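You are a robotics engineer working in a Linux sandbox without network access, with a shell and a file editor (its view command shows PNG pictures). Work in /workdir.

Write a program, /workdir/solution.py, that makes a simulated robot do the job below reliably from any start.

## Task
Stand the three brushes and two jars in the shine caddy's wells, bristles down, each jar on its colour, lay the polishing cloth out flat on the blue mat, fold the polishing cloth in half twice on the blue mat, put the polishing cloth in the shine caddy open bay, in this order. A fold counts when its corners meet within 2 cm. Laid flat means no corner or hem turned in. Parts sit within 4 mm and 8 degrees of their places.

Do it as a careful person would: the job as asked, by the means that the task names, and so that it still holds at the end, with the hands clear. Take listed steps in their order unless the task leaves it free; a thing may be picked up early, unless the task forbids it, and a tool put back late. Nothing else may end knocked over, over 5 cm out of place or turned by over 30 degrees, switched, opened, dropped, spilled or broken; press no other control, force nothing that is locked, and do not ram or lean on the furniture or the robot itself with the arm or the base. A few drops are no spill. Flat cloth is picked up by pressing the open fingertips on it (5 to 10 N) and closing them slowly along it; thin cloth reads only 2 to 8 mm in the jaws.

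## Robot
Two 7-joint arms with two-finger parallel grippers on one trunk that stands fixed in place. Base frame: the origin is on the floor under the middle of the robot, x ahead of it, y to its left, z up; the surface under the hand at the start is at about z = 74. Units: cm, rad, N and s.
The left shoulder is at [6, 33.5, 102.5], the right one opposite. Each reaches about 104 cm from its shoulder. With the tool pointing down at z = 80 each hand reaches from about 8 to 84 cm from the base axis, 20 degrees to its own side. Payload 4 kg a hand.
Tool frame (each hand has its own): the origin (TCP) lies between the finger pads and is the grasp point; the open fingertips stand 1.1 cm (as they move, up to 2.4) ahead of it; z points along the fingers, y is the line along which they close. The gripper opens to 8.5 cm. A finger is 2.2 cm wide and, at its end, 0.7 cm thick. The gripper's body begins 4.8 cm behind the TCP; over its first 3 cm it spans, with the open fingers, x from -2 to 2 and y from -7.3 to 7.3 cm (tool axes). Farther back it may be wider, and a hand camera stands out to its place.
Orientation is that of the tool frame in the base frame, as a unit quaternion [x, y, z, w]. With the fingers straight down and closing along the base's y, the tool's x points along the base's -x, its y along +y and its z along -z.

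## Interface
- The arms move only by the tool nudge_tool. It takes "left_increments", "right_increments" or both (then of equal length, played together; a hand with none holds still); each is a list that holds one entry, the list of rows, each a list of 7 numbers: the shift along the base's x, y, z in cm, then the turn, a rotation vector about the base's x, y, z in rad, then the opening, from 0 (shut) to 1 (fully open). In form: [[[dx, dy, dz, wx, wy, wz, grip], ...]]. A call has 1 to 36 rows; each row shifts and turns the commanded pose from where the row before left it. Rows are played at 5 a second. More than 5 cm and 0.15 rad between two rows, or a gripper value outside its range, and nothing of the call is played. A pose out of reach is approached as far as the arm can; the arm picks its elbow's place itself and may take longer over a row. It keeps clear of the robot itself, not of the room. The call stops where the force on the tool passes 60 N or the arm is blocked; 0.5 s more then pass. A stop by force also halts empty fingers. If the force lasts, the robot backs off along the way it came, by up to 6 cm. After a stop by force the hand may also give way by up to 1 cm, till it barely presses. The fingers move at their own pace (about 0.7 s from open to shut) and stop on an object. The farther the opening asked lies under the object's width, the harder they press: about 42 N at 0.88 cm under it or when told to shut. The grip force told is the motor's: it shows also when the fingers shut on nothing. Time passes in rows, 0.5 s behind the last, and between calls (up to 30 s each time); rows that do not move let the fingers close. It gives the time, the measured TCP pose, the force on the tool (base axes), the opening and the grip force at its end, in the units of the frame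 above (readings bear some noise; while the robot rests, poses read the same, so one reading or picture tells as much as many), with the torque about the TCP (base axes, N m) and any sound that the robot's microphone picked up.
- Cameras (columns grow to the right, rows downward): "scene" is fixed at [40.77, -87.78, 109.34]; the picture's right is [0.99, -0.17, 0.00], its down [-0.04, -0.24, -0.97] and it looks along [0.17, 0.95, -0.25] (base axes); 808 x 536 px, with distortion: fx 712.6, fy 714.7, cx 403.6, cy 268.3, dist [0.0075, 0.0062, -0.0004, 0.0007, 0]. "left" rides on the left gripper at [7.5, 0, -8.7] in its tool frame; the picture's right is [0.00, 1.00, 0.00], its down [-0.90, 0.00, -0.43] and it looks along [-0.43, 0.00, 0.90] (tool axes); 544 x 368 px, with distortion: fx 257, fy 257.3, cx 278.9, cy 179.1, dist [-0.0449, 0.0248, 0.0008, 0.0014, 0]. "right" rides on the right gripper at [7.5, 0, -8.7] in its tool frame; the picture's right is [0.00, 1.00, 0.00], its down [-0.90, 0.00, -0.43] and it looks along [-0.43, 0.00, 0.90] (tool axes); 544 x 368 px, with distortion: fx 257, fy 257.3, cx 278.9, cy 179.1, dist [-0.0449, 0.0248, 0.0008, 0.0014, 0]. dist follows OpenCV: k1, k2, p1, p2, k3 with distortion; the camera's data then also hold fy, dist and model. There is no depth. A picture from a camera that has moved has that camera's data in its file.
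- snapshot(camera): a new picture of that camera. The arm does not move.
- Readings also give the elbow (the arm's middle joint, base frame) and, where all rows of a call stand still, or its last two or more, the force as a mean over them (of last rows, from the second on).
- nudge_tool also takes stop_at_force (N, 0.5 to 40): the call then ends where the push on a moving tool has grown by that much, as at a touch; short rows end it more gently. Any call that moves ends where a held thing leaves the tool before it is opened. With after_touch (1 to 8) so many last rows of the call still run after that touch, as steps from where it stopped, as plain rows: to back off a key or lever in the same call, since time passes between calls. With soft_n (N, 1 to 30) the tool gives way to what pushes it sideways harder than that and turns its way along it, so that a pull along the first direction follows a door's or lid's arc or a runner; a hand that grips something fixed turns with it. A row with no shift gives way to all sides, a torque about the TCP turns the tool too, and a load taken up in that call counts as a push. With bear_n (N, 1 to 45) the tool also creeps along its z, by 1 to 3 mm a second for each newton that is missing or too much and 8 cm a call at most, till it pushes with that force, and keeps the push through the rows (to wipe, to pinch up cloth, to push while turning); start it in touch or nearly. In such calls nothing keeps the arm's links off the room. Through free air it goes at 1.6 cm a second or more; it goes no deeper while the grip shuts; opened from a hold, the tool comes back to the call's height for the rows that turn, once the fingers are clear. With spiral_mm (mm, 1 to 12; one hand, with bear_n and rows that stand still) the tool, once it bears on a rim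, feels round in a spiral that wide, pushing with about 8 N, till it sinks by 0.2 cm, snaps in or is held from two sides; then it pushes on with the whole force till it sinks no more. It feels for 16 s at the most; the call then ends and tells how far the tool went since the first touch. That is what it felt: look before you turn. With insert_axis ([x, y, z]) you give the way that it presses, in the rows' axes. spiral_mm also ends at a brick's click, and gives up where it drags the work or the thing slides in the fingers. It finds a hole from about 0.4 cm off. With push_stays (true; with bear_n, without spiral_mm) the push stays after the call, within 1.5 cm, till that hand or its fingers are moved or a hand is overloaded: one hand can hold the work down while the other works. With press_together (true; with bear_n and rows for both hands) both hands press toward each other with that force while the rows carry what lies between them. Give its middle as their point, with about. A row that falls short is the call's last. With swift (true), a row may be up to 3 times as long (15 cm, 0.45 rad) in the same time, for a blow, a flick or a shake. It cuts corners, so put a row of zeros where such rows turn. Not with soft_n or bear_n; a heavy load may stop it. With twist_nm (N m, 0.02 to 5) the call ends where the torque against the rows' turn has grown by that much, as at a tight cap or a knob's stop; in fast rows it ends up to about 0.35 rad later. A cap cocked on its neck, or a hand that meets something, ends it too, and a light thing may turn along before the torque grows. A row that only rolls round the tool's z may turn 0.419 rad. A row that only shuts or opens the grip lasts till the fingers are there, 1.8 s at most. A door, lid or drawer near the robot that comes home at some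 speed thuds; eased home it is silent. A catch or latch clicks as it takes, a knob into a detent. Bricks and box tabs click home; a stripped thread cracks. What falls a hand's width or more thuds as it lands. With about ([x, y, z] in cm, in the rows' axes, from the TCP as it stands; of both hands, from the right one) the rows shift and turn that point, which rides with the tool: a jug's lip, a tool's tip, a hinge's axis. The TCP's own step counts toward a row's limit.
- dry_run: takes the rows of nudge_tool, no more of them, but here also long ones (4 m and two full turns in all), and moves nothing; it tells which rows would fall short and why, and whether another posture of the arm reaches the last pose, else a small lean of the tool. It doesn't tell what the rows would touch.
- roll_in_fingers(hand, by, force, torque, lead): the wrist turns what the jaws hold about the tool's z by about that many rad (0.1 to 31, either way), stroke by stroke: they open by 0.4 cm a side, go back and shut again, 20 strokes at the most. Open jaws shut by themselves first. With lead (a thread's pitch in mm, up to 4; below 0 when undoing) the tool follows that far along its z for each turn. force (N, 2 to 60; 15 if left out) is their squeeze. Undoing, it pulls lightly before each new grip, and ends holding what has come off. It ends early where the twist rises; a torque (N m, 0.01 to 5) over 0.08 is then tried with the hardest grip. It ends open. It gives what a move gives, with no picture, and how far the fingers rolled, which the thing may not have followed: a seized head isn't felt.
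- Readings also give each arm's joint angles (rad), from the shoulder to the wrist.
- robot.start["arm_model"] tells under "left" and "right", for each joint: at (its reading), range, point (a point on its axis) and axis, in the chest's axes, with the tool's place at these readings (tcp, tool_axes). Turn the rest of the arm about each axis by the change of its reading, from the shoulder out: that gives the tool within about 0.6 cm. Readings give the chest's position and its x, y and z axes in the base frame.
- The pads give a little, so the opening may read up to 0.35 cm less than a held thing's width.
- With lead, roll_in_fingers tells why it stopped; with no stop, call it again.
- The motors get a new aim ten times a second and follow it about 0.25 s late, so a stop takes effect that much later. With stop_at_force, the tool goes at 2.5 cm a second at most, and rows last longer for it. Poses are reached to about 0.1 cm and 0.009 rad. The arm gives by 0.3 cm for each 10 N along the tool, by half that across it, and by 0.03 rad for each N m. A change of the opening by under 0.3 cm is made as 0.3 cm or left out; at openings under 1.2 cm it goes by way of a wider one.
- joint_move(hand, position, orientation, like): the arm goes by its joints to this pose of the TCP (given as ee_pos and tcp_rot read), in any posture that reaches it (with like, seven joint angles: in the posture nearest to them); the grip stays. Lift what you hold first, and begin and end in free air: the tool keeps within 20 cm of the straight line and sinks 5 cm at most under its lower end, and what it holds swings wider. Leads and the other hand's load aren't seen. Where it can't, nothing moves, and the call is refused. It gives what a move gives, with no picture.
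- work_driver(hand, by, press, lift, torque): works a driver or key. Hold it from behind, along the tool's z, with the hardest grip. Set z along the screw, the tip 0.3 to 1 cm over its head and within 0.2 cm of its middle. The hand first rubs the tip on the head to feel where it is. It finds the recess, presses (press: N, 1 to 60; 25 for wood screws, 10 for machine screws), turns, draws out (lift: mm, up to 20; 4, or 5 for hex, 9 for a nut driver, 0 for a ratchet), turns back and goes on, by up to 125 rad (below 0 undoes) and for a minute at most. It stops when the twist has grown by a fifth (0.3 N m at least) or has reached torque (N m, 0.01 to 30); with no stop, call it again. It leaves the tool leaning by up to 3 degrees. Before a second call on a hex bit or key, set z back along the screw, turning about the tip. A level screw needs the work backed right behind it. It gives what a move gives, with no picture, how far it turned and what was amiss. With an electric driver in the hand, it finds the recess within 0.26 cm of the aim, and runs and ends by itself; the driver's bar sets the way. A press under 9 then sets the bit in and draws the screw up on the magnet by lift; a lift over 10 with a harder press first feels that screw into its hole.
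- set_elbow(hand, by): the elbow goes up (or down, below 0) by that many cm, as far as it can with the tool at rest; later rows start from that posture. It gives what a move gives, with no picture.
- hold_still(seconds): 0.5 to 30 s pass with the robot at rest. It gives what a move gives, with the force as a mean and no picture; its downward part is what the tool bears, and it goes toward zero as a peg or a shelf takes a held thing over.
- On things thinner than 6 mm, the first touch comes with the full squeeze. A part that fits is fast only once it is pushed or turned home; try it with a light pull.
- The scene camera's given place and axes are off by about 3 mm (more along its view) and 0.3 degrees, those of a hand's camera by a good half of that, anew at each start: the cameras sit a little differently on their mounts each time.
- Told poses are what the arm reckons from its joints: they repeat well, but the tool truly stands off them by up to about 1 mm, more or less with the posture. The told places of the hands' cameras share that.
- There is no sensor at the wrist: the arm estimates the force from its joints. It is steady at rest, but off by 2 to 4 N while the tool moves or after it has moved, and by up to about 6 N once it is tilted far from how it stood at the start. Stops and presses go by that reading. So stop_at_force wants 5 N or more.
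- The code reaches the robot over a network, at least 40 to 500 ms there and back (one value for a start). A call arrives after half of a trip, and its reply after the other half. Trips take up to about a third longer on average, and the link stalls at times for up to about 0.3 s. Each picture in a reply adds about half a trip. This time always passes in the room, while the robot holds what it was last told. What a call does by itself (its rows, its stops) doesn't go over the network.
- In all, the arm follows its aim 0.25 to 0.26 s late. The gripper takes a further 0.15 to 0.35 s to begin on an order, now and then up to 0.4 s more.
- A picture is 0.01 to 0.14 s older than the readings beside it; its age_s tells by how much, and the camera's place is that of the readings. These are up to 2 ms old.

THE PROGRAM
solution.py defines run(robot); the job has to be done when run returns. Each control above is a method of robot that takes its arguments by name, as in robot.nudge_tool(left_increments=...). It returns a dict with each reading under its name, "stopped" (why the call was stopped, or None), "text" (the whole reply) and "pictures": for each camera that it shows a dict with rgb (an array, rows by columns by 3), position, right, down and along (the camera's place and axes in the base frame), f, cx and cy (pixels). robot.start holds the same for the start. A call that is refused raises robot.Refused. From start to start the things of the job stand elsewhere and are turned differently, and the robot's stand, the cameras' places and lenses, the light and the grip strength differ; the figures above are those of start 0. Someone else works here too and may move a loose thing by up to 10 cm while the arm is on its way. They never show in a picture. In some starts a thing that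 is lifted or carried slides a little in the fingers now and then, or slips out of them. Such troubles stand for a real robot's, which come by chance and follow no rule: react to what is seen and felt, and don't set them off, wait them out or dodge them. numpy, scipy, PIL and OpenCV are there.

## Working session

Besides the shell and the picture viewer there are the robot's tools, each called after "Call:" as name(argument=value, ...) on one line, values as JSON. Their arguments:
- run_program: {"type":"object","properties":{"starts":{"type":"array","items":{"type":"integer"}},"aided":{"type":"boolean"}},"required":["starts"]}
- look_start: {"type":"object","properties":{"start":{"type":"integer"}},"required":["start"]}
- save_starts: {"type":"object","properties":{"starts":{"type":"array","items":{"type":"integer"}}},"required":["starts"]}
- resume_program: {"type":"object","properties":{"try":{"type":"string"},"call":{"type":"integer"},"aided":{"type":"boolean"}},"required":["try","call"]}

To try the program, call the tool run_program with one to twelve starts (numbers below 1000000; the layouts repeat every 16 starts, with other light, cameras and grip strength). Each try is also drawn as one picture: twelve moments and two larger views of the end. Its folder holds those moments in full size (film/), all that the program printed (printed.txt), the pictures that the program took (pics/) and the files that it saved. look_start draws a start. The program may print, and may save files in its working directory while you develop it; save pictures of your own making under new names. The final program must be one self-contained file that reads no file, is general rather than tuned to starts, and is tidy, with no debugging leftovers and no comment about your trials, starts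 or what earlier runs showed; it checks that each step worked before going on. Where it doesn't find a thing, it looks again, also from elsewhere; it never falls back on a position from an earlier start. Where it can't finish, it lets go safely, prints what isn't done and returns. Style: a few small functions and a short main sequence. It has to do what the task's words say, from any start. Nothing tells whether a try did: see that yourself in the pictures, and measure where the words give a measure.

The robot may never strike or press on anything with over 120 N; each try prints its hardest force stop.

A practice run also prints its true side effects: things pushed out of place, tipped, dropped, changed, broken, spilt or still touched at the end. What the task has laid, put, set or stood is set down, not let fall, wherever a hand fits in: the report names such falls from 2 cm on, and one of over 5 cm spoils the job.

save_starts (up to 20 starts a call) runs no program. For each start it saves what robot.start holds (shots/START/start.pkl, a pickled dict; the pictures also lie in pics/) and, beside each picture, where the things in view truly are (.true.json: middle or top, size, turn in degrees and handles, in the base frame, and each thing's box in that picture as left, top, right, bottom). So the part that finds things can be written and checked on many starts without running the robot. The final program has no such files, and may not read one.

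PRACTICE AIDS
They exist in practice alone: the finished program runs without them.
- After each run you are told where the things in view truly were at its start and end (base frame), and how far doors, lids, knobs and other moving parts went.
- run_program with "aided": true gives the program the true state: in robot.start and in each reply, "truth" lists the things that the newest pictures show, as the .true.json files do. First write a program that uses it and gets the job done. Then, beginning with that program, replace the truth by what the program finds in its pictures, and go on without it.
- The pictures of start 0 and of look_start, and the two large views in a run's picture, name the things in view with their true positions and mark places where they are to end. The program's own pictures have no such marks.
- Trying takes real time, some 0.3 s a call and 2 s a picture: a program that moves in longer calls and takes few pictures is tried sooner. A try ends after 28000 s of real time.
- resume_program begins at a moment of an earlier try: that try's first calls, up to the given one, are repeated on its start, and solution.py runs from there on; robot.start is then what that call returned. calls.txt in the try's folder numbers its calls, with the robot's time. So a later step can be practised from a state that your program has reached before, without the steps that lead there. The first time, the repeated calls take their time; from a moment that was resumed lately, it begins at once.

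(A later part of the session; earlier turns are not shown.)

```bash
cd /workdir && wc -l src/*.py dev/u3.py && cat dev/u3.py && cat mk.sh sl.sh r.sh
```

```text
  460 src/cloth.py
  180 src/fold.py
  180 src/motion.py
  227 src/parts.py
  134 src/shapes.py
   74 src/vision.py
   21 dev/u3.py
 1276 total
def see(arms, mat, name):
    cloth = look_at_cloth(arms, mat); mark(arms, 'look'); print('## STEP', name); meet(arms, name, False); show_box(cloth, name)
    return cloth
def run(robot):
    arms = Arms(Spy(robot))
    arms.turn_cameras_up()
    arms.move({'right': ([50, -38, 102], aim(30, 30))})
    try:
        mat = find_mat(arms)
        print('## mat', mat.middle, mat.left)
        centre_cameras(arms, mat)
        fold_lengthwise(arms, mat, spread(arms, mat))
        cloth = see(arms, mat, 'f1')
        fold_crosswise(arms, mat, *match_hems(arms, mat, cloth))
        press_stack(arms, see(arms, mat, 'f2'), MAT)
        take_packet(arms, mat, see(arms, mat, 'f2p'))
        lay_packet(arms, mat.above(-13, 0, 0), 0)
        press_stack(arms, see(arms, mat, 'f3'), MAT)
        see(arms, mat, 'f3p')
    except Failed as trouble:
        print('## FAILED', trouble)
#!/bin/bash
cd /workdir; cat src/motion.py src/vision.py src/shapes.py src/parts.py src/cloth.py $(ls src/fold.py 2>/dev/null) dev/dbg.py "$@" > solution.py; python3 -c "import solution" ; rm -f log.txt; date
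#!/bin/bash
# short log of a batch
for r in /workdir/runs/$1*; do echo "== $(basename $r) $(grep -o 't=[0-9./]*' $r/log.txt | tail -1)"; grep -e '^##' -e '!!' $r/log.txt | grep -v "as far as the arm can: row 1'" | grep -E -- "${2:-.}" | sed -E "s/\[\[.*\]\]//; s/top [0-9.]+ //; s/^## //; s/edges.*//; s/\{\}//; s/'//g; s/ +/ /g; s/, approached as far as the arm can: row [0-9]+ \(row [0-9]+//; s/(!!.{60}).*/\1/; s/: \(/:/g; s/\)//g; s/open /o/; s/False //" | uniq | tr '\n' ';' | cut -c1-${3:-900}; echo; done
#!/bin/bash
cd /workdir; R=$(ls -d runs/* | tail -1); echo $R; grep -v '^\[.*snap' $R/log.txt | grep -e '^##' -e '!!' ${2:+-e "$2"} | grep -v "as far as the arm can: row 1'" | sed -E 's/^## meet (\[[^]]*\]).*/   meet \1/; s/ top [0-9.]+//; s/, approached as far as the arm can//' | tr -d "'" | cut -c1-200 | tail -${1:-30}
```

```bash
cd /workdir && cat src/motion.py src/cloth.py
```

```text
from collections import namedtuple

import cv2
import numpy as np
from scipy.optimize import least_squares
from scipy.spatial.transform import Rotation

HANDS = ("left", "right")
OTHER = {"left": "right", "right": "left"}
SIDE = {"left": 1, "right": -1}
TABLE = 74.0
MAT = TABLE + 0.1
OPEN = 8.5
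WRIST_TO_TCP = 30.95
WRIST_REACH = 71.5
CAMERA_ON_TOP = Rotation.from_quat([1, 0, 0, 0])
UP = np.array([0.0, 0.0, 1.0])
CAMERA = np.array([7.5, 0.0, -8.7])


class Failed(Exception):
    """A step did not work out."""


# ---------------------------------------------------------------- geometry

def unit(v):
    return np.asarray(v, float) / (np.linalg.norm(v) + 1e-9)


def heading(degrees):
    return np.array([np.cos(np.radians(degrees)), np.sin(np.radians(degrees))])


def bearing(v):
    return np.degrees(np.arctan2(v[1], v[0]))


def wrap(degrees, period=360):
    return (degrees + period / 2) % period - period / 2


def at(xy, z):
    return np.array([xy[0], xy[1], z], float)


def aim(yaw=0, lean=0, roll=0):
    """Tool pointing down, camera on the far side, leaning forward along the yaw (degrees)."""
    return Rotation.from_euler("ZXY", [yaw, roll, -lean], degrees=True) * CAMERA_ON_TOP


def angles(turn):
    yaw, roll, pitch = (turn * CAMERA_ON_TOP.inv()).as_euler("ZXY", degrees=True)
    return np.array([yaw, -pitch, roll])


def shoulder(hand):
    return np.array([6.0, 33.5 * SIDE[hand], 102.5])


def reaches(hand, point, turn):
    wrist = point - WRIST_TO_TCP * turn.apply(UP)
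    return np.linalg.norm(wrist - shoulder(hand)) < WRIST_REACH


def least_lean(hand, points, yaw, least=0):
    """The smallest lean with which the hand reaches all the points, or None."""
    for lean in range(least, 56):
        if all(reaches(hand, p, aim(yaw, lean)) for p in points):
            return lean
    return None


def tip_ahead(gap):
    """How far the fingertips stand ahead of the TCP at this opening."""
    return 2.4 - 1.3 * (gap / OPEN) ** 2


# ---------------------------------------------------------------- arms

class Arms:
    """Moves both hands along straight legs and keeps track of their commanded poses."""

    def __init__(self, robot):
        self.robot = robot
        self.reading = robot.start
        self.place, self.turn, self.gap = {}, {}, {}
        self.camera_shift = {hand: 0.0 for hand in HANDS}
        for hand in HANDS:
            self.sync(hand)
            self.gap[hand] = OPEN

    def sync(self, hand):
        self.place[hand] = self.tcp(hand)
        self.turn[hand] = Rotation.from_quat(self.reading[hand + "_tcp_rot"])

    def tcp(self, hand):
        return np.array(self.reading[hand + "_ee_pos"], float)

    def width(self, hand):
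        return self.reading[hand + "_finger_gap"]

    def force(self, hand):
        return np.array(self.reading[hand + "_ft_force"], float)

    def look(self, camera):
        picture = dict(self.robot.snapshot(camera=camera)["pictures"][camera])
        picture["position"] = np.array(picture["position"]) + self.camera_shift.get(camera, 0) * np.array(picture["right"])
        return picture

    def play(self, rows, **options):
        """Plays rows for one or both hands; True if all of them were played in full."""
        for first in range(0, len(next(iter(rows.values()))), 36):
            part = {hand: np.array(own[first:first + 36], float) for hand, own in rows.items()}
            self.reading = self.robot.nudge_tool(
                **{hand + "_increments": [own.tolist()] for hand, own in part.items()}, **options)
            cut = bool(self.reading["stopped"]) or "out of reach" in self.reading["text"]
            for hand, own in part.items():
                self.place[hand] = self.place[hand] + own[:, :3].sum(0)
                for row in own:
                    self.turn[hand] = Rotation.from_rotvec(row[3:6]) * self.turn[hand]
                self.gap[hand] = own[-1, 6] * OPEN
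                if cut or np.linalg.norm(self.place[hand] - self.tcp(hand)) > 0.8:
                    self.sync(hand)
            if cut:
                return False
        return True

    def move(self, *legs, step=4.0, ease=False, rest=0, **options):
        """Each leg maps hands to (place, turn, gap), where None or a missing item means no change."""
        hands = [hand for hand in HANDS if any(hand in leg for leg in legs)]
        now = {hand: (self.place[hand], self.turn[hand], self.gap[hand]) for hand in hands}
        rows = {hand: [] for hand in hands}
        for leg in legs:
            goal = {hand: [old if new is None else new for old, new in
                           zip(now[hand], [*leg.get(hand, ()), None, None, None])] for hand in hands}
            count = max(self.rows_needed(now[hand], goal[hand], step) for hand in hands)
            share = np.linspace(0, 1, int(np.ceil(count * (1.6 if ease else 1))) + 1)
            if ease:
                share = (1 - np.cos(np.pi * share)) / 2
            for hand in hands:
                rows[hand] += self.rows_between(now[hand], goal[hand], share)
            now = goal
        for hand in hands:
            rows[hand] += [[0] * 6 + [now[hand][2] / OPEN]] * rest
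        return self.play(rows, **options)

    @staticmethod
    def rows_needed(start, goal, step):
        yaw, lean, roll = np.abs(angles(goal[1]) - angles(start[1]))
        return max(1, np.linalg.norm(np.subtract(goal[0], start[0])) / step, (np.hypot(yaw, lean) + roll) / 8.2)

    @staticmethod
    def rows_between(start, goal, share):
        shifts = np.outer(np.diff(share), np.subtract(goal[0], start[0]))
        turns = [aim(*((1 - s) * angles(start[1]) + s * angles(goal[1]))) for s in share]
        return [[*shift, *(after * before.inv()).as_rotvec(), goal[2] / OPEN]
                for shift, before, after in zip(shifts, turns, turns[1:])]

    def raise_elbows(self, hands=HANDS):
        for hand in hands:
            self.reading = self.robot.set_elbow(hand=hand, by=30)

    def fell_short(self):
        return not self.reading["stopped"] or "blocked" in self.reading["text"]

    def untwist(self, hand, place, turn):
        """Brings an arm whose wrist has flipped over back to its usual posture, at a pose in free air."""
        joints = self.reading[hand + "_joint angles"]
        if abs(joints[4]) > 1.6 or abs(joints[6]) > 2.4:
            print("## untwist", hand, joints)
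            self.reading = self.robot.joint_move(hand=hand, position=list(place), orientation=turn.as_quat().tolist(),
                                                 like=[0, 0.5, 0, 1.7, 0, 0.6, 0])
            self.sync(hand)

    def turn_cameras_up(self):
        """Half a turn of each wrist, the way its joint allows, so that leaning lifts the camera."""
        self.play({hand: [[0, 0, 0, 0, 0, np.sign(self.reading[hand + "_joint angles"][6]) * SIDE[hand] * np.pi / 8, 1]] * 8
                   for hand in HANDS})



# ---------------------------------------------------------------- seeing the cloth

CLOTH_LONG, CLOTH_SHORT = 33.0, 25.7
ROUNDS = 6
RING = np.array([heading(a) for a in range(0, 360, 4)])


class Mat:
    """The blue mat: the middle of its free part and the y of its left edge."""

    def __init__(self, middle, left):
        self.middle, self.left = np.array(middle, float), left

    def above(self, ahead, aside, height):
        return at(self.middle + [ahead, aside], MAT + height)


class Cloth:
    """The cloth as one picture from above shows it."""

    def __init__(self, picture, mat, z=MAT + 0.15):
        self.plan = Plan(picture, z, mat.middle - [24, 42], (mat.middle[0] + 26, mat.left + 2))
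        self.mask = green(self.plan.rgb)
        found = self.plan.outlines(self.mask, 8)
        if not found:
            raise Failed("the cloth is not in sight")
        self.outline, self.rims = found[0], np.vstack(found)

    def around(self, tips, radius):
        """Which points of a ring around each tip lie on the cloth."""
        return self.plan.lookup(self.mask, np.asarray(tips)[..., None, :] + radius * RING)

    def inward(self, tip):
        return unit(RING[self.around(tip, 3.0)].sum(0))

    def tip_along(self, way, near=None):
        """The farthest point along a direction, of the whole outline or of its part near a spot."""
        part = self.outline if near is None else self.rims[np.linalg.norm(self.rims - near, axis=1) < 4]
        if not len(part):
            raise Failed("the cloth's corner is not where it was")
        return part[np.argmax(part @ way)]

    def corner(self, ahead, aside):
        return self.tip_along(np.array([ahead, aside], float))

    def creases(self):
        """A map of how much the shading changes near each spot of the cloth."""
        shade = np.log(cv2.GaussianBlur(self.plan.rgb[..., 1].astype(np.float32) + 10, (0, 0), 1.5))
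        inner = cv2.erode(self.mask.astype(np.uint8), disc(5)).astype(np.float32)
        change = np.hypot(*np.gradient(shade, self.plan.cell)) * inner
        return cv2.GaussianBlur(change, (0, 0), 12) / (cv2.GaussianBlur(inner, (0, 0), 12) + 1e-3)

    def bluntness(self, tips):
        """How far the outline at each tip is from that of a square corner."""
        return sum(np.abs(self.around(tips, radius).mean(-1) - 0.26) for radius in (1.5, 3, 4.5))

    def distance(self, spots):
        return np.linalg.norm(np.asarray(spots)[:, None] - self.outline, axis=2).min(1)

    def across(self, ends):
        """The direction from the line between two tips into the cloth."""
        way = heading(bearing(ends["left"] - ends["right"]) + 90)
        return way * np.sign(way @ (self.outline.mean(0) - ends["left"]))

    def doubt(self, ends, length):
        """How unlike a bare hem of that length the outline between two tips is: a true one seldom scores over 3."""
        tips = np.array([ends["left"], ends["right"]])
        spots = np.linspace(*tips, 14)
        blunt = self.bluntness(tips).sum()
        creased = self.plan.lookup(self.creases(), spots[1:-1] + 1.5 * self.across(ends)).mean()
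        return 0.5 * abs(np.linalg.norm(tips[0] - tips[1]) - length) + 0.5 * self.distance(spots).max() + 3 * blunt + 8 * creased

    def frame(self):
        """Where straight lines along the four sides meet: far left, near left, near right and far right."""
        box = cv2.boxPoints(cv2.minAreaRect(self.outline.astype(np.float32)))
        box = sorted(box, key=lambda corner: bearing(corner - box.mean(0)) % 360)
        lines = []
        for start, end in zip(np.roll(box, 1, 0), box):
            along, aside = ((self.outline - (start + end) / 2) @ axes_of([0, 0, 0, bearing(end - start)]).T).T
            side = self.outline[(np.abs(along) < 0.38 * np.linalg.norm(end - start)) & (np.abs(aside) < 3.5)]
            dx, dy, x, y = cv2.fitLine((side if len(side) > 9 else np.array([start, end])).astype(np.float32), cv2.DIST_L1, 0, 0.01, 0.01)[:, 0]
            lines.append(np.cross([x, y, 1], [x + dx, y + dy, 1]))
        meetings = np.cross(lines, np.roll(lines, -1, 0))
        return meetings[:, :2] / meetings[:, 2:]


def park(hand, mat):
    """Beside the mat, looking across it."""
    return [50, mat.middle[1] + 30 * SIDE[hand], 102], aim(-30 * SIDE[hand], 30), OPEN


def survey(arms, hand, spot, height=36):
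    """A picture from above the spot with the fingers out of the way."""
    yaw = np.clip(bearing(spot - shoulder(hand)[:2]), -20, 20)
    reach(arms, {hand: (at(spot - 0.36 * height * heading(yaw), MAT + height), aim(yaw, 30), OPEN)})
    return arms.look(hand)


def find_mat(arms):
    for spot in ([70, 8], [66, 16], [66, -2]):
        plan = Plan(survey(arms, "left", np.array(spot, float)), MAT, (42, -35), (100, 50), 0.2)
        for outline in plan.outlines(blue(plan.rgb), 300):
            size = np.ptp(outline, axis=0)
            print("mat", outline.min(0), outline.max(0))
            if 33 < size[0] < 41 and 26 < size[1] < 41:
                side = outline[np.abs(outline[:, 1] - outline[:, 1].max()) < 3]
                right = max(outline[np.abs(outline[:, 0] - x) < 1][:, 1].min() for x in side[:, 0].min() + np.array([3, 8]))
                return Mat([(side[:, 0].min() + side[:, 0].max()) / 2, (side[:, 1].max() + right) / 2], side[:, 1].max())
    raise Failed("the blue mat was not found")


def centre_cameras(arms, mat):
    """Corrects each hand camera's sideways place so that it sees the jaws on either side of the TCP."""
    reach(arms, {hand: (mat.above(-11, 9 * SIDE[hand], 14), aim(0, 25), 3) for hand in HANDS}, rest=1)
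    across = np.arange(0.7, 2.3, 0.01)
    for hand in HANDS:
        picture, edges = arms.look(hand), []
        for side in (1, -1):
            grid = [[x, side * y, tip_ahead(3) - 0.1] for x in np.arange(-0.7, 0.8, 0.1) for y in across]
            shade = np.log(sample(picture, (arms.tcp(hand) + arms.turn[hand].apply(grid)).reshape(15, -1, 3)).max(2) + 12.0).mean(0)
            edges.append(side * across[5 + np.argmax(shade[:-10] - shade[10:])])
        print("## jaws", edges)
        arms.camera_shift[hand] -= np.mean(edges)


def look_at_cloth(arms, mat):
    for hand in HANDS:
        arms.untwist(hand, *park(hand, mat)[:2])
    reach(arms, {"right": park("right", mat)})
    return Cloth(survey(arms, "left", mat.middle), mat)


# ---------------------------------------------------------------- handling the cloth

def reach(arms, *legs, **options):
    """A move that is finished with raised elbows if the arms fall short, and that must not lose the cloth."""
    if not arms.move(*legs, **options) and arms.fell_short():
        arms.raise_elbows()
        if not arms.move(legs[-1], **options) and arms.fell_short():
            raise Failed("the hands cannot get there")
    if any(arms.gap[hand] == 0 and not holds_cloth(arms, hand) for hand in HANDS):
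        raise Failed("the cloth slipped out of the fingers")


def holds_cloth(arms, hand, least=0.05):
    return arms.gap[hand] == 0 and arms.width(hand) > least


def fingertips(arms, hand):
    return arms.tcp(hand) + tip_ahead(0) * arms.turn[hand].apply(UP)


def tips_at(point, turn):
    """The pose that puts the shut fingertips at the point."""
    return point - tip_ahead(0) * turn.apply(UP), turn


def tcp_over(spot, turn, gap):
    """TCP at which the lowest part of the fingertips meets the mat at the spot."""
    across, along = turn.apply([1, 0, 0]), turn.apply(UP)
    place = at(spot, MAT) - tip_ahead(gap) * along + 1.1 * np.clip(across[2] / 0.4, -1, 1) * across
    place[2] = MAT - tip_ahead(gap) * along[2] + 1.1 * abs(across[2])
    return place


def touch(arms, hand, spot, turn, gap, height=1.2):
    """Lowers the open fingertips on to the spot from this height."""
    place = tcp_over(spot, turn, gap)
    reach(arms, {hand: (place + height * UP, turn, gap)})
    reach(arms, {hand: (place - 0.8 * UP,)}, step=0.3, stop_at_force=5)
    print("   touch", round(arms.tcp(hand)[2] - place[2], 2))


def pinch(arms, hand, spot, turn, gap=3.2, press=0.2, height=1.2, least=0.05):
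    """Presses the open fingertips on the cloth and closes them along it; True if they hold enough of it."""
    touch(arms, hand, spot, turn, gap, height)
    arms.move({hand: (arms.place[hand] - press * UP,)}, {hand: (None, None, 0)}, rest=1)
    arms.move({hand: (arms.place[hand] + (0.5 + press) * UP,)})
    print("## w", hand[0], arms.width(hand))
    if not holds_cloth(arms, hand, least):
        arms.move({hand: (None, None, gap)}, {hand: (arms.place[hand] + 2 * UP,)})
    return holds_cloth(arms, hand)


def let_go(arms, hands, gap=4.5):
    """Opens the fingers and draws them back, up and outwards."""
    arms.move({hand: (None, None, gap) for hand in hands}, rest=1)
    back = {hand: arms.place[hand] - 4 * arms.turn[hand].apply(UP) + UP for hand in hands}
    reach(arms, {hand: (back[hand],) for hand in hands}, {hand: (back[hand] + [-3, 5 * SIDE[hand], 10],) for hand in hands})


def pinch_turn(hand, spot, inward):
    """A turn of the tool that reaches the spot and closes about across the inward direction."""
    options = []
    for yaw in SIDE[hand] * np.arange(-95, 60, 5):
        lean = least_lean(hand, [at(spot + 4 * unit(spot - shoulder(hand)[:2]), MAT + 8)], yaw, 18)
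        if lean is not None:
            options.append((lean + 0.7 * abs(wrap(yaw - bearing(inward), 180)) + 0.1 * abs(yaw + 20 * SIDE[hand]), yaw, lean))
    if not options:
        raise Failed("the cloth lies out of reach")
    return aim(*min(options)[1:])


def take(arms, hand, mat, tip, inward, turn, grips):
    """Looks at a tip of the cloth from close by and tries the grips, each an offset from it and an opening."""
    for least, (offset, gap) in zip((0.145, 0.145, 0.05), grips):
        reach(arms, {hand: (tcp_over(tip + offset, turn, gap) + 3 * UP - 7 * turn.apply(UP), turn, gap)})
        tip = Cloth(arms.look(hand), mat).tip_along(-inward, tip)
        print("   tip", tip.round(1), inward.round(2), angles(turn).round())
        if pinch(arms, hand, tip + offset, turn, gap, 0.15, 3.5, least):
            return
    raise Failed("the cloth could not be pinched")


def take_tip(arms, hand, mat, cloth, tip):
    """Pinches a tip of the cloth from its two sides."""
    inward = cloth.inward(tip)
    arms.raise_elbows([hand])
    take(arms, hand, mat, tip, inward, pinch_turn(hand, tip, inward), [(1.3 * inward, 3.2), (1.7 * inward, 3.6), (2.2 * inward, 4.2)])


def take_hem_end(arms, hand, mat, cloth, ends):
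    """Pinches across a hem at one of its ends, so that the cloth leaves the fingers flat."""
    along, across = unit(ends[OTHER[hand]] - ends[hand]), cloth.across(ends)
    turn, inset = (aim(bearing(along), 25), 0.9) if along[0] > -0.7 else (aim(bearing(-along), 40), 2.0)
    grips = [(inset * along + 0.3 * across, 3.0), ((inset + 0.3) * along + 0.9 * across, 3.4), ((inset + 0.7) * along + 2 * across, 4.0)]
    take(arms, hand, mat, ends[hand], unit(along + across), turn, grips)


def pair(centre, span, left, right, line=90):
    """Both hands with the given turns, their fingertips this far apart along a line through the centre."""
    half = at(span / 2 * heading(line), 0)
    return {"left": tips_at(centre + half, left), "right": tips_at(centre - half, right)}


def abreast(centre, span, lean, toe_in=25):
    """The hands side by side, leaning away from the robot."""
    return pair(centre, span, aim(-toe_in, lean), aim(toe_in, lean))


def facing(centre, span, tilt, lean=25, line=90):
    """The hands side by side with their pads in one plane, which is tilted away from the robot."""
    return pair(centre, span, aim(line - 180, lean, tilt), aim(line, lean, -tilt), line)


def in_line(centre, span, tilt):
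    """The left hand beyond the right one, which is tilted to the left to make room for it."""
    return pair(centre, span, aim(0, 42), aim(0, 25, tilt), 0)


def held_span(arms):
    return np.linalg.norm(fingertips(arms, "left") - fingertips(arms, "right"))


def stretch(arms, pose, full, slack=33):
    """Lifts the cloth to a pose, given as a function of the span, and draws it out; the span that is just slack."""
    span = np.clip(held_span(arms), 12, min(full, slack))
    reach(arms, {hand: (arms.place[hand] + 6 * UP,) for hand in HANDS}, pose(span), step=3)
    if span < full - 0.3:
        reach(arms, pose(full), step=0.4, stop_at_force=5)
    return held_span(arms) - (1.0 if arms.reading["stopped"] else 0)


def pat(arms, paths, floor=MAT):
    """Each hand presses its shut fingertips straight down on its spots, one after the other."""
    turns = {hand: aim(0, least_lean(hand, [at(spot, MAT + 8) for spot in spots], 0, 5) or 50) for hand, spots in paths.items()}

    def over(index, height):
        return {hand: (tcp_over(spots[index], turns[hand], 0) + (floor - MAT + height) * UP, turns[hand], 0.1)
                for hand, spots in paths.items()}

    reach(arms, over(0, 8))
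    count = len(next(iter(paths.values())))
    reach(arms, *[over(index, height) for index in range(count) for height in (2.2, -0.1, -0.1, 2.2)], over(-1, 8), step=0.9)


def set_down(arms, mat):
    """Lays whatever the hands still hold on the mat and opens them."""
    holders = [hand for hand in HANDS if holds_cloth(arms, hand)][:1]
    others = [hand for hand in HANDS if hand not in holders]
    arms.move({hand: (None, None, 4.5) for hand in others}, rest=1)
    arms.move({hand: (at(arms.place[hand][:2] + [-3, 6 * SIDE[hand]], max(arms.place[hand][2], MAT + 20)),) for hand in others})
    for hand in holders:
        if arms.place[hand][2] > MAT + 9:
            arms.move({hand: (mat.above(-19, 0, 36), aim(-30 * SIDE[hand], 35))}, {hand: (mat.above(4, 0, 12),)}, {hand: (mat.above(4, 0, 4),)}, step=2)
        arms.move({hand: (None, None, 4.5)}, rest=1)
        arms.move({hand: (at(arms.place[hand], MAT + 20),)})


# ---------------------------------------------------------------- laying the cloth out

def lay_sideways(arms, mat, span):
    """Lets the cloth hang from the long edge held and draws it over the mat from left to right."""
    ahead, left = span / 2 - 14.5, mat.left - mat.middle[1]
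    reach(arms, in_line(mat.above(ahead, left - 3, 29), span, 40), step=3)
    reach(arms, in_line(mat.above(ahead, left, 27), span, 40), ease=True, rest=3)
    mark(arms, f"hanging {span:.1f}")
    reach(arms, in_line(mat.above(ahead, left, 23.5), span, 40), in_line(mat.above(ahead, left - 4, 22), span, 35),
          in_line(mat.above(ahead, -7.5, 3.5), span, 25), in_line(mat.above(ahead, -10.5, 1.2), span, 20), step=1.5)
    let_go(arms, HANDS, 2.6)


def lay_towards(arms, mat, span):
    """Lets the cloth hang from the short edge held and draws it over the mat, towards the robot."""
    reach(arms, facing(mat.above(18.5, 0, 35), span, 52), ease=True, rest=3, step=3)
    mark(arms, f"hanging {span:.1f}")
    reach(arms, facing(mat.above(18.5, 0, 31), span, 51), facing(mat.above(14.5, 0, 29.5), span, 46),
          facing(mat.above(0, 0, 15.5), span, 28), facing(mat.above(-12, 0, 3.5), span, 10),
          facing(mat.above(-15.6, 0, 1.0), span, 10), step=1.5)
    let_go(arms, HANDS, 3)


def take_neatest_corner(arms, mat, cloth, tried):
    """Pinches the tip that looks most like a lone corner and has not been tried; the hand that holds it."""
    tips = cloth.outline[::3]
    flaws = cloth.bluntness(tips) + cloth.plan.lookup(cloth.creases(), tips) + 0.1 * (tips[:, 0] - mat.middle[0] - 14).clip(0)
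    tip = next((tip for tip in tips[np.argsort(flaws)] if apart(tip, tried, 4)), tips[0])
    tried.append(tip)
    hand = "left" if tip[1] > mat.middle[1] - 4 else "right"
    reach(arms, {OTHER[hand]: park(OTHER[hand], mat)})
    take_tip(arms, hand, mat, cloth, tip)
    return hand


def trail(arms, hand, mat):
    """Lets the cloth hang from one hand and draws it over the mat, so that its lowest corner trails; the way drawn."""
    side = SIDE[hand]
    reach(arms, {hand: (at(arms.place[hand], max(arms.place[hand][2], MAT + 17)),), OTHER[hand]: park(OTHER[hand], mat)})
    reach(arms, {hand: (mat.above(-13, -8 * side, 45), aim(-45 * side, 45))}, ease=True, rest=4)
    reach(arms, {hand: (mat.above(-8, -5 * side, 38),)}, {hand: (mat.above(16, 9 * side, 16), aim(-40 * side, 42))}, step=2)
    return unit([29, 17 * side])


def take_diagonal(arms, mat, holder):
    """From one tip in a hand to two opposite corners, one in each hand; the span between them."""
    for _ in range(4):
        way, taker = trail(arms, holder, mat), OTHER[holder]
        yaw = -45 * SIDE[taker]
        reach(arms, {taker: (mat.above(-7, 0, 24) - at(8 * heading(yaw), 0), aim(yaw, 28), OPEN)})
        cloth = Cloth(arms.look(taker), mat)
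        tip = cloth.tip_along(-way)
        length = np.linalg.norm(fingertips(arms, holder) - at(tip, MAT))
        mark(arms, f"trailed {length:.1f}")
        take_tip(arms, taker, mat, cloth, tip)
        span = stretch(arms, lambda span: abreast(mat.above(2, 0, 25), span, 40), 43)
        mark(arms, f"diagonal {span:.1f}")
        if span > 34.8:
            break
        arms.move({holder: (None, None, 4.0)}, rest=1)
        holder = taker
    else:
        raise Failed("the cloth does not open")
    return span


def take_short_edge(arms, mat, span):
    """Lays the cloth down from its diagonal and moves one hand to the corner that is nearer to the other hand."""
    reach(arms, abreast(mat.above(15, 0, 22), span - 1, 42), ease=True, rest=2)
    reach(arms, abreast(mat.above(11, 0, 17), span - 1, 42), abreast(mat.above(-3, 0, 7), span - 2, 42),
          abreast(mat.above(-13, 0, 3), min(span - 2, 33), 45), step=2)
    mark(arms, "laid diagonal")
    tip = max((Cloth(arms.look(hand), mat).corner(1, 0) for hand in HANDS), key=lambda tip: tip[0])
    free = "right" if tip[1] > mat.middle[1] else "left"
    let_go(arms, [free])
    cloth = Cloth(survey(arms, free, mat.middle + [0, 3 * SIDE[free]], 26), mat)
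    take_tip(arms, free, mat, cloth, cloth.tip_along(heading(0), tip))
    mark(arms, "took corner")


def open_up(arms, mat, cloth, tried):
    """Works the hands to the ends of a short edge and draws the cloth over the mat, away from the robot."""
    take_short_edge(arms, mat, take_diagonal(arms, mat, take_neatest_corner(arms, mat, cloth, tried)))
    span = stretch(arms, lambda span: abreast(mat.above(-6, 0, 36), span, 40), 33, 18)
    mark(arms, f"edge {span:.1f}")
    reach(arms, abreast(mat.above(-19, 0, 35), span, 20), ease=True, rest=4)
    reach(arms, abreast(mat.above(-19, 0, 31.5), span, 20), abreast(mat.above(-15, 0, 30), span, 20),
          abreast(mat.above(-2, 0, 18), span, 35, 15), abreast(mat.above(11, 0, 5.5), span, 35, 0),
          abreast(mat.above(14.5, 0, 1.8), span, 38, 0), step=1.5)
    let_go(arms, HANDS)


def lay_by_near_hem(arms, mat, cloth, ends):
    for hand in HANDS:
        take_hem_end(arms, hand, mat, cloth, ends)
    mark(arms, f"took near {held_span(arms):.1f}")
    lay_towards(arms, mat, stretch(arms, lambda span: facing(mat.above(-5, 0, 36), span, 20), CLOTH_SHORT - 4.7))


def lay_by_side_hem(arms, mat, cloth, ends):
    reach(arms, {"left": park("left", mat)})
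    take_hem_end(arms, "right", mat, cloth, ends)
    reach(arms, {"right": tips_at(fingertips(arms, "right") + [0, 0, 3.5], aim(0, 25, 40))})
    take_hem_end(arms, "left", mat, cloth, ends)
    mark(arms, f"took side {held_span(arms):.1f}")
    lay_sideways(arms, mat, stretch(arms, lambda span: in_line(mat.above(0, 6, 28), span, 40), CLOTH_LONG - 4.2))


def lies_flat(cloth, mat, slack=1.0):
    """Whether the outline is that of the whole cloth, with straight sides and all corners, lengthwise on the mat."""
    frame = cloth.frame()
    sides = np.linalg.norm(frame - np.roll(frame, -1, 0), axis=1)
    dents = cloth.distance(np.vstack(np.linspace(frame, np.roll(frame, -1, 0), 12)[2:-2]))
    beyond = np.abs(frame - mat.middle) - [18.5, mat.left - mat.middle[1]]
    if slack == 1: print("## flat?", frame.mean(0).round(1), sides.round(1), cloth.distance(frame).round(1), dents.max().round(1), beyond.max().round(1), round(area(cloth.outline)))
    return (np.all(sides > np.array([CLOTH_LONG, CLOTH_SHORT] * 2) - slack * np.array([1.4, 0.9] * 2)) and beyond.max() < 1.0
            and cloth.distance(frame).max() < 1.2 * slack and dents.max() < 0.8 * slack
            and area(cloth.outline) > (1 - 0.06 * slack) * CLOTH_LONG * CLOTH_SHORT)


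def press_corners(arms, cloth):
    frame = cloth.frame()
    paths = [[corner + depth * unit(np.sign(frame.mean(0) - corner)) for depth in (3.6, 2.2, 0.8)] for corner in frame]
    pat(arms, {"left": paths[0], "right": paths[3]})
    pat(arms, {"left": paths[1], "right": paths[2]})


def best_hem(cloth, mat, stale):
    """The name and the ends of the barest hem within reach, leaving out the stale ones."""
    ends = {"near": {"left": cloth.corner(-1, 1), "right": cloth.corner(-1, -1)},
            "left": {"left": cloth.corner(1, 1), "right": cloth.corner(-1, 1)},
            "right": {"left": cloth.corner(1, -1), "right": cloth.corner(-1, -1)}}
    doubts = {name: cloth.doubt(tips, CLOTH_SHORT - 0.4 if name == "near" else CLOTH_LONG - 0.5) for name, tips in ends.items()}
    print("## doubts", *np.round(list(doubts.values()), 1), stale)
    bare = [name for name, tips in ends.items() if name not in stale and doubts[name] < 4.2 and tips["right"][0] < mat.middle[0] - 5
            and abs(wrap(bearing(tips["left"] - tips["right"]) - 90 * (name == "near"))) < 35]
    name = min(bare, key=doubts.get, default=None)
    return name, ends.get(name)


def spread(arms, mat):
    """Lifts and lays out the cloth until it lies flat with its long sides pointing away from the robot."""
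    tried, stale, hem, before = [], [], None, 0
    for _ in range(ROUNDS):
        try:
            cloth = look_at_cloth(arms, mat)
            mark(arms, "look")
            if lies_flat(cloth, mat, 2.2):
                print("## STEP pat"); lies_flat(cloth, mat)
                press_corners(arms, cloth)
                cloth = look_at_cloth(arms, mat)
                mark(arms, "look")
            if lies_flat(cloth, mat):
                print("## STEP flat")
                return cloth
            share = area(cloth.outline) / (CLOTH_LONG * CLOTH_SHORT)
            stale = [] if not hem or share > before + 0.05 else [hem] + stale * (share < 0.88)
            (hem, ends), before = best_hem(cloth, mat, stale), share
            print(f"## STEP {hem}")
            arms.raise_elbows()
            if hem:
                (lay_by_near_hem if hem == "near" else lay_by_side_hem)(arms, mat, cloth, ends)
            else:
                open_up(arms, mat, cloth, tried)
        except Failed as trouble:
            print("## trouble", trouble)
            set_down(arms, mat)
    cloth = look_at_cloth(arms, mat); mark(arms, "look"); lies_flat(cloth, mat)
    raise Failed("the cloth could not be laid flat")
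```

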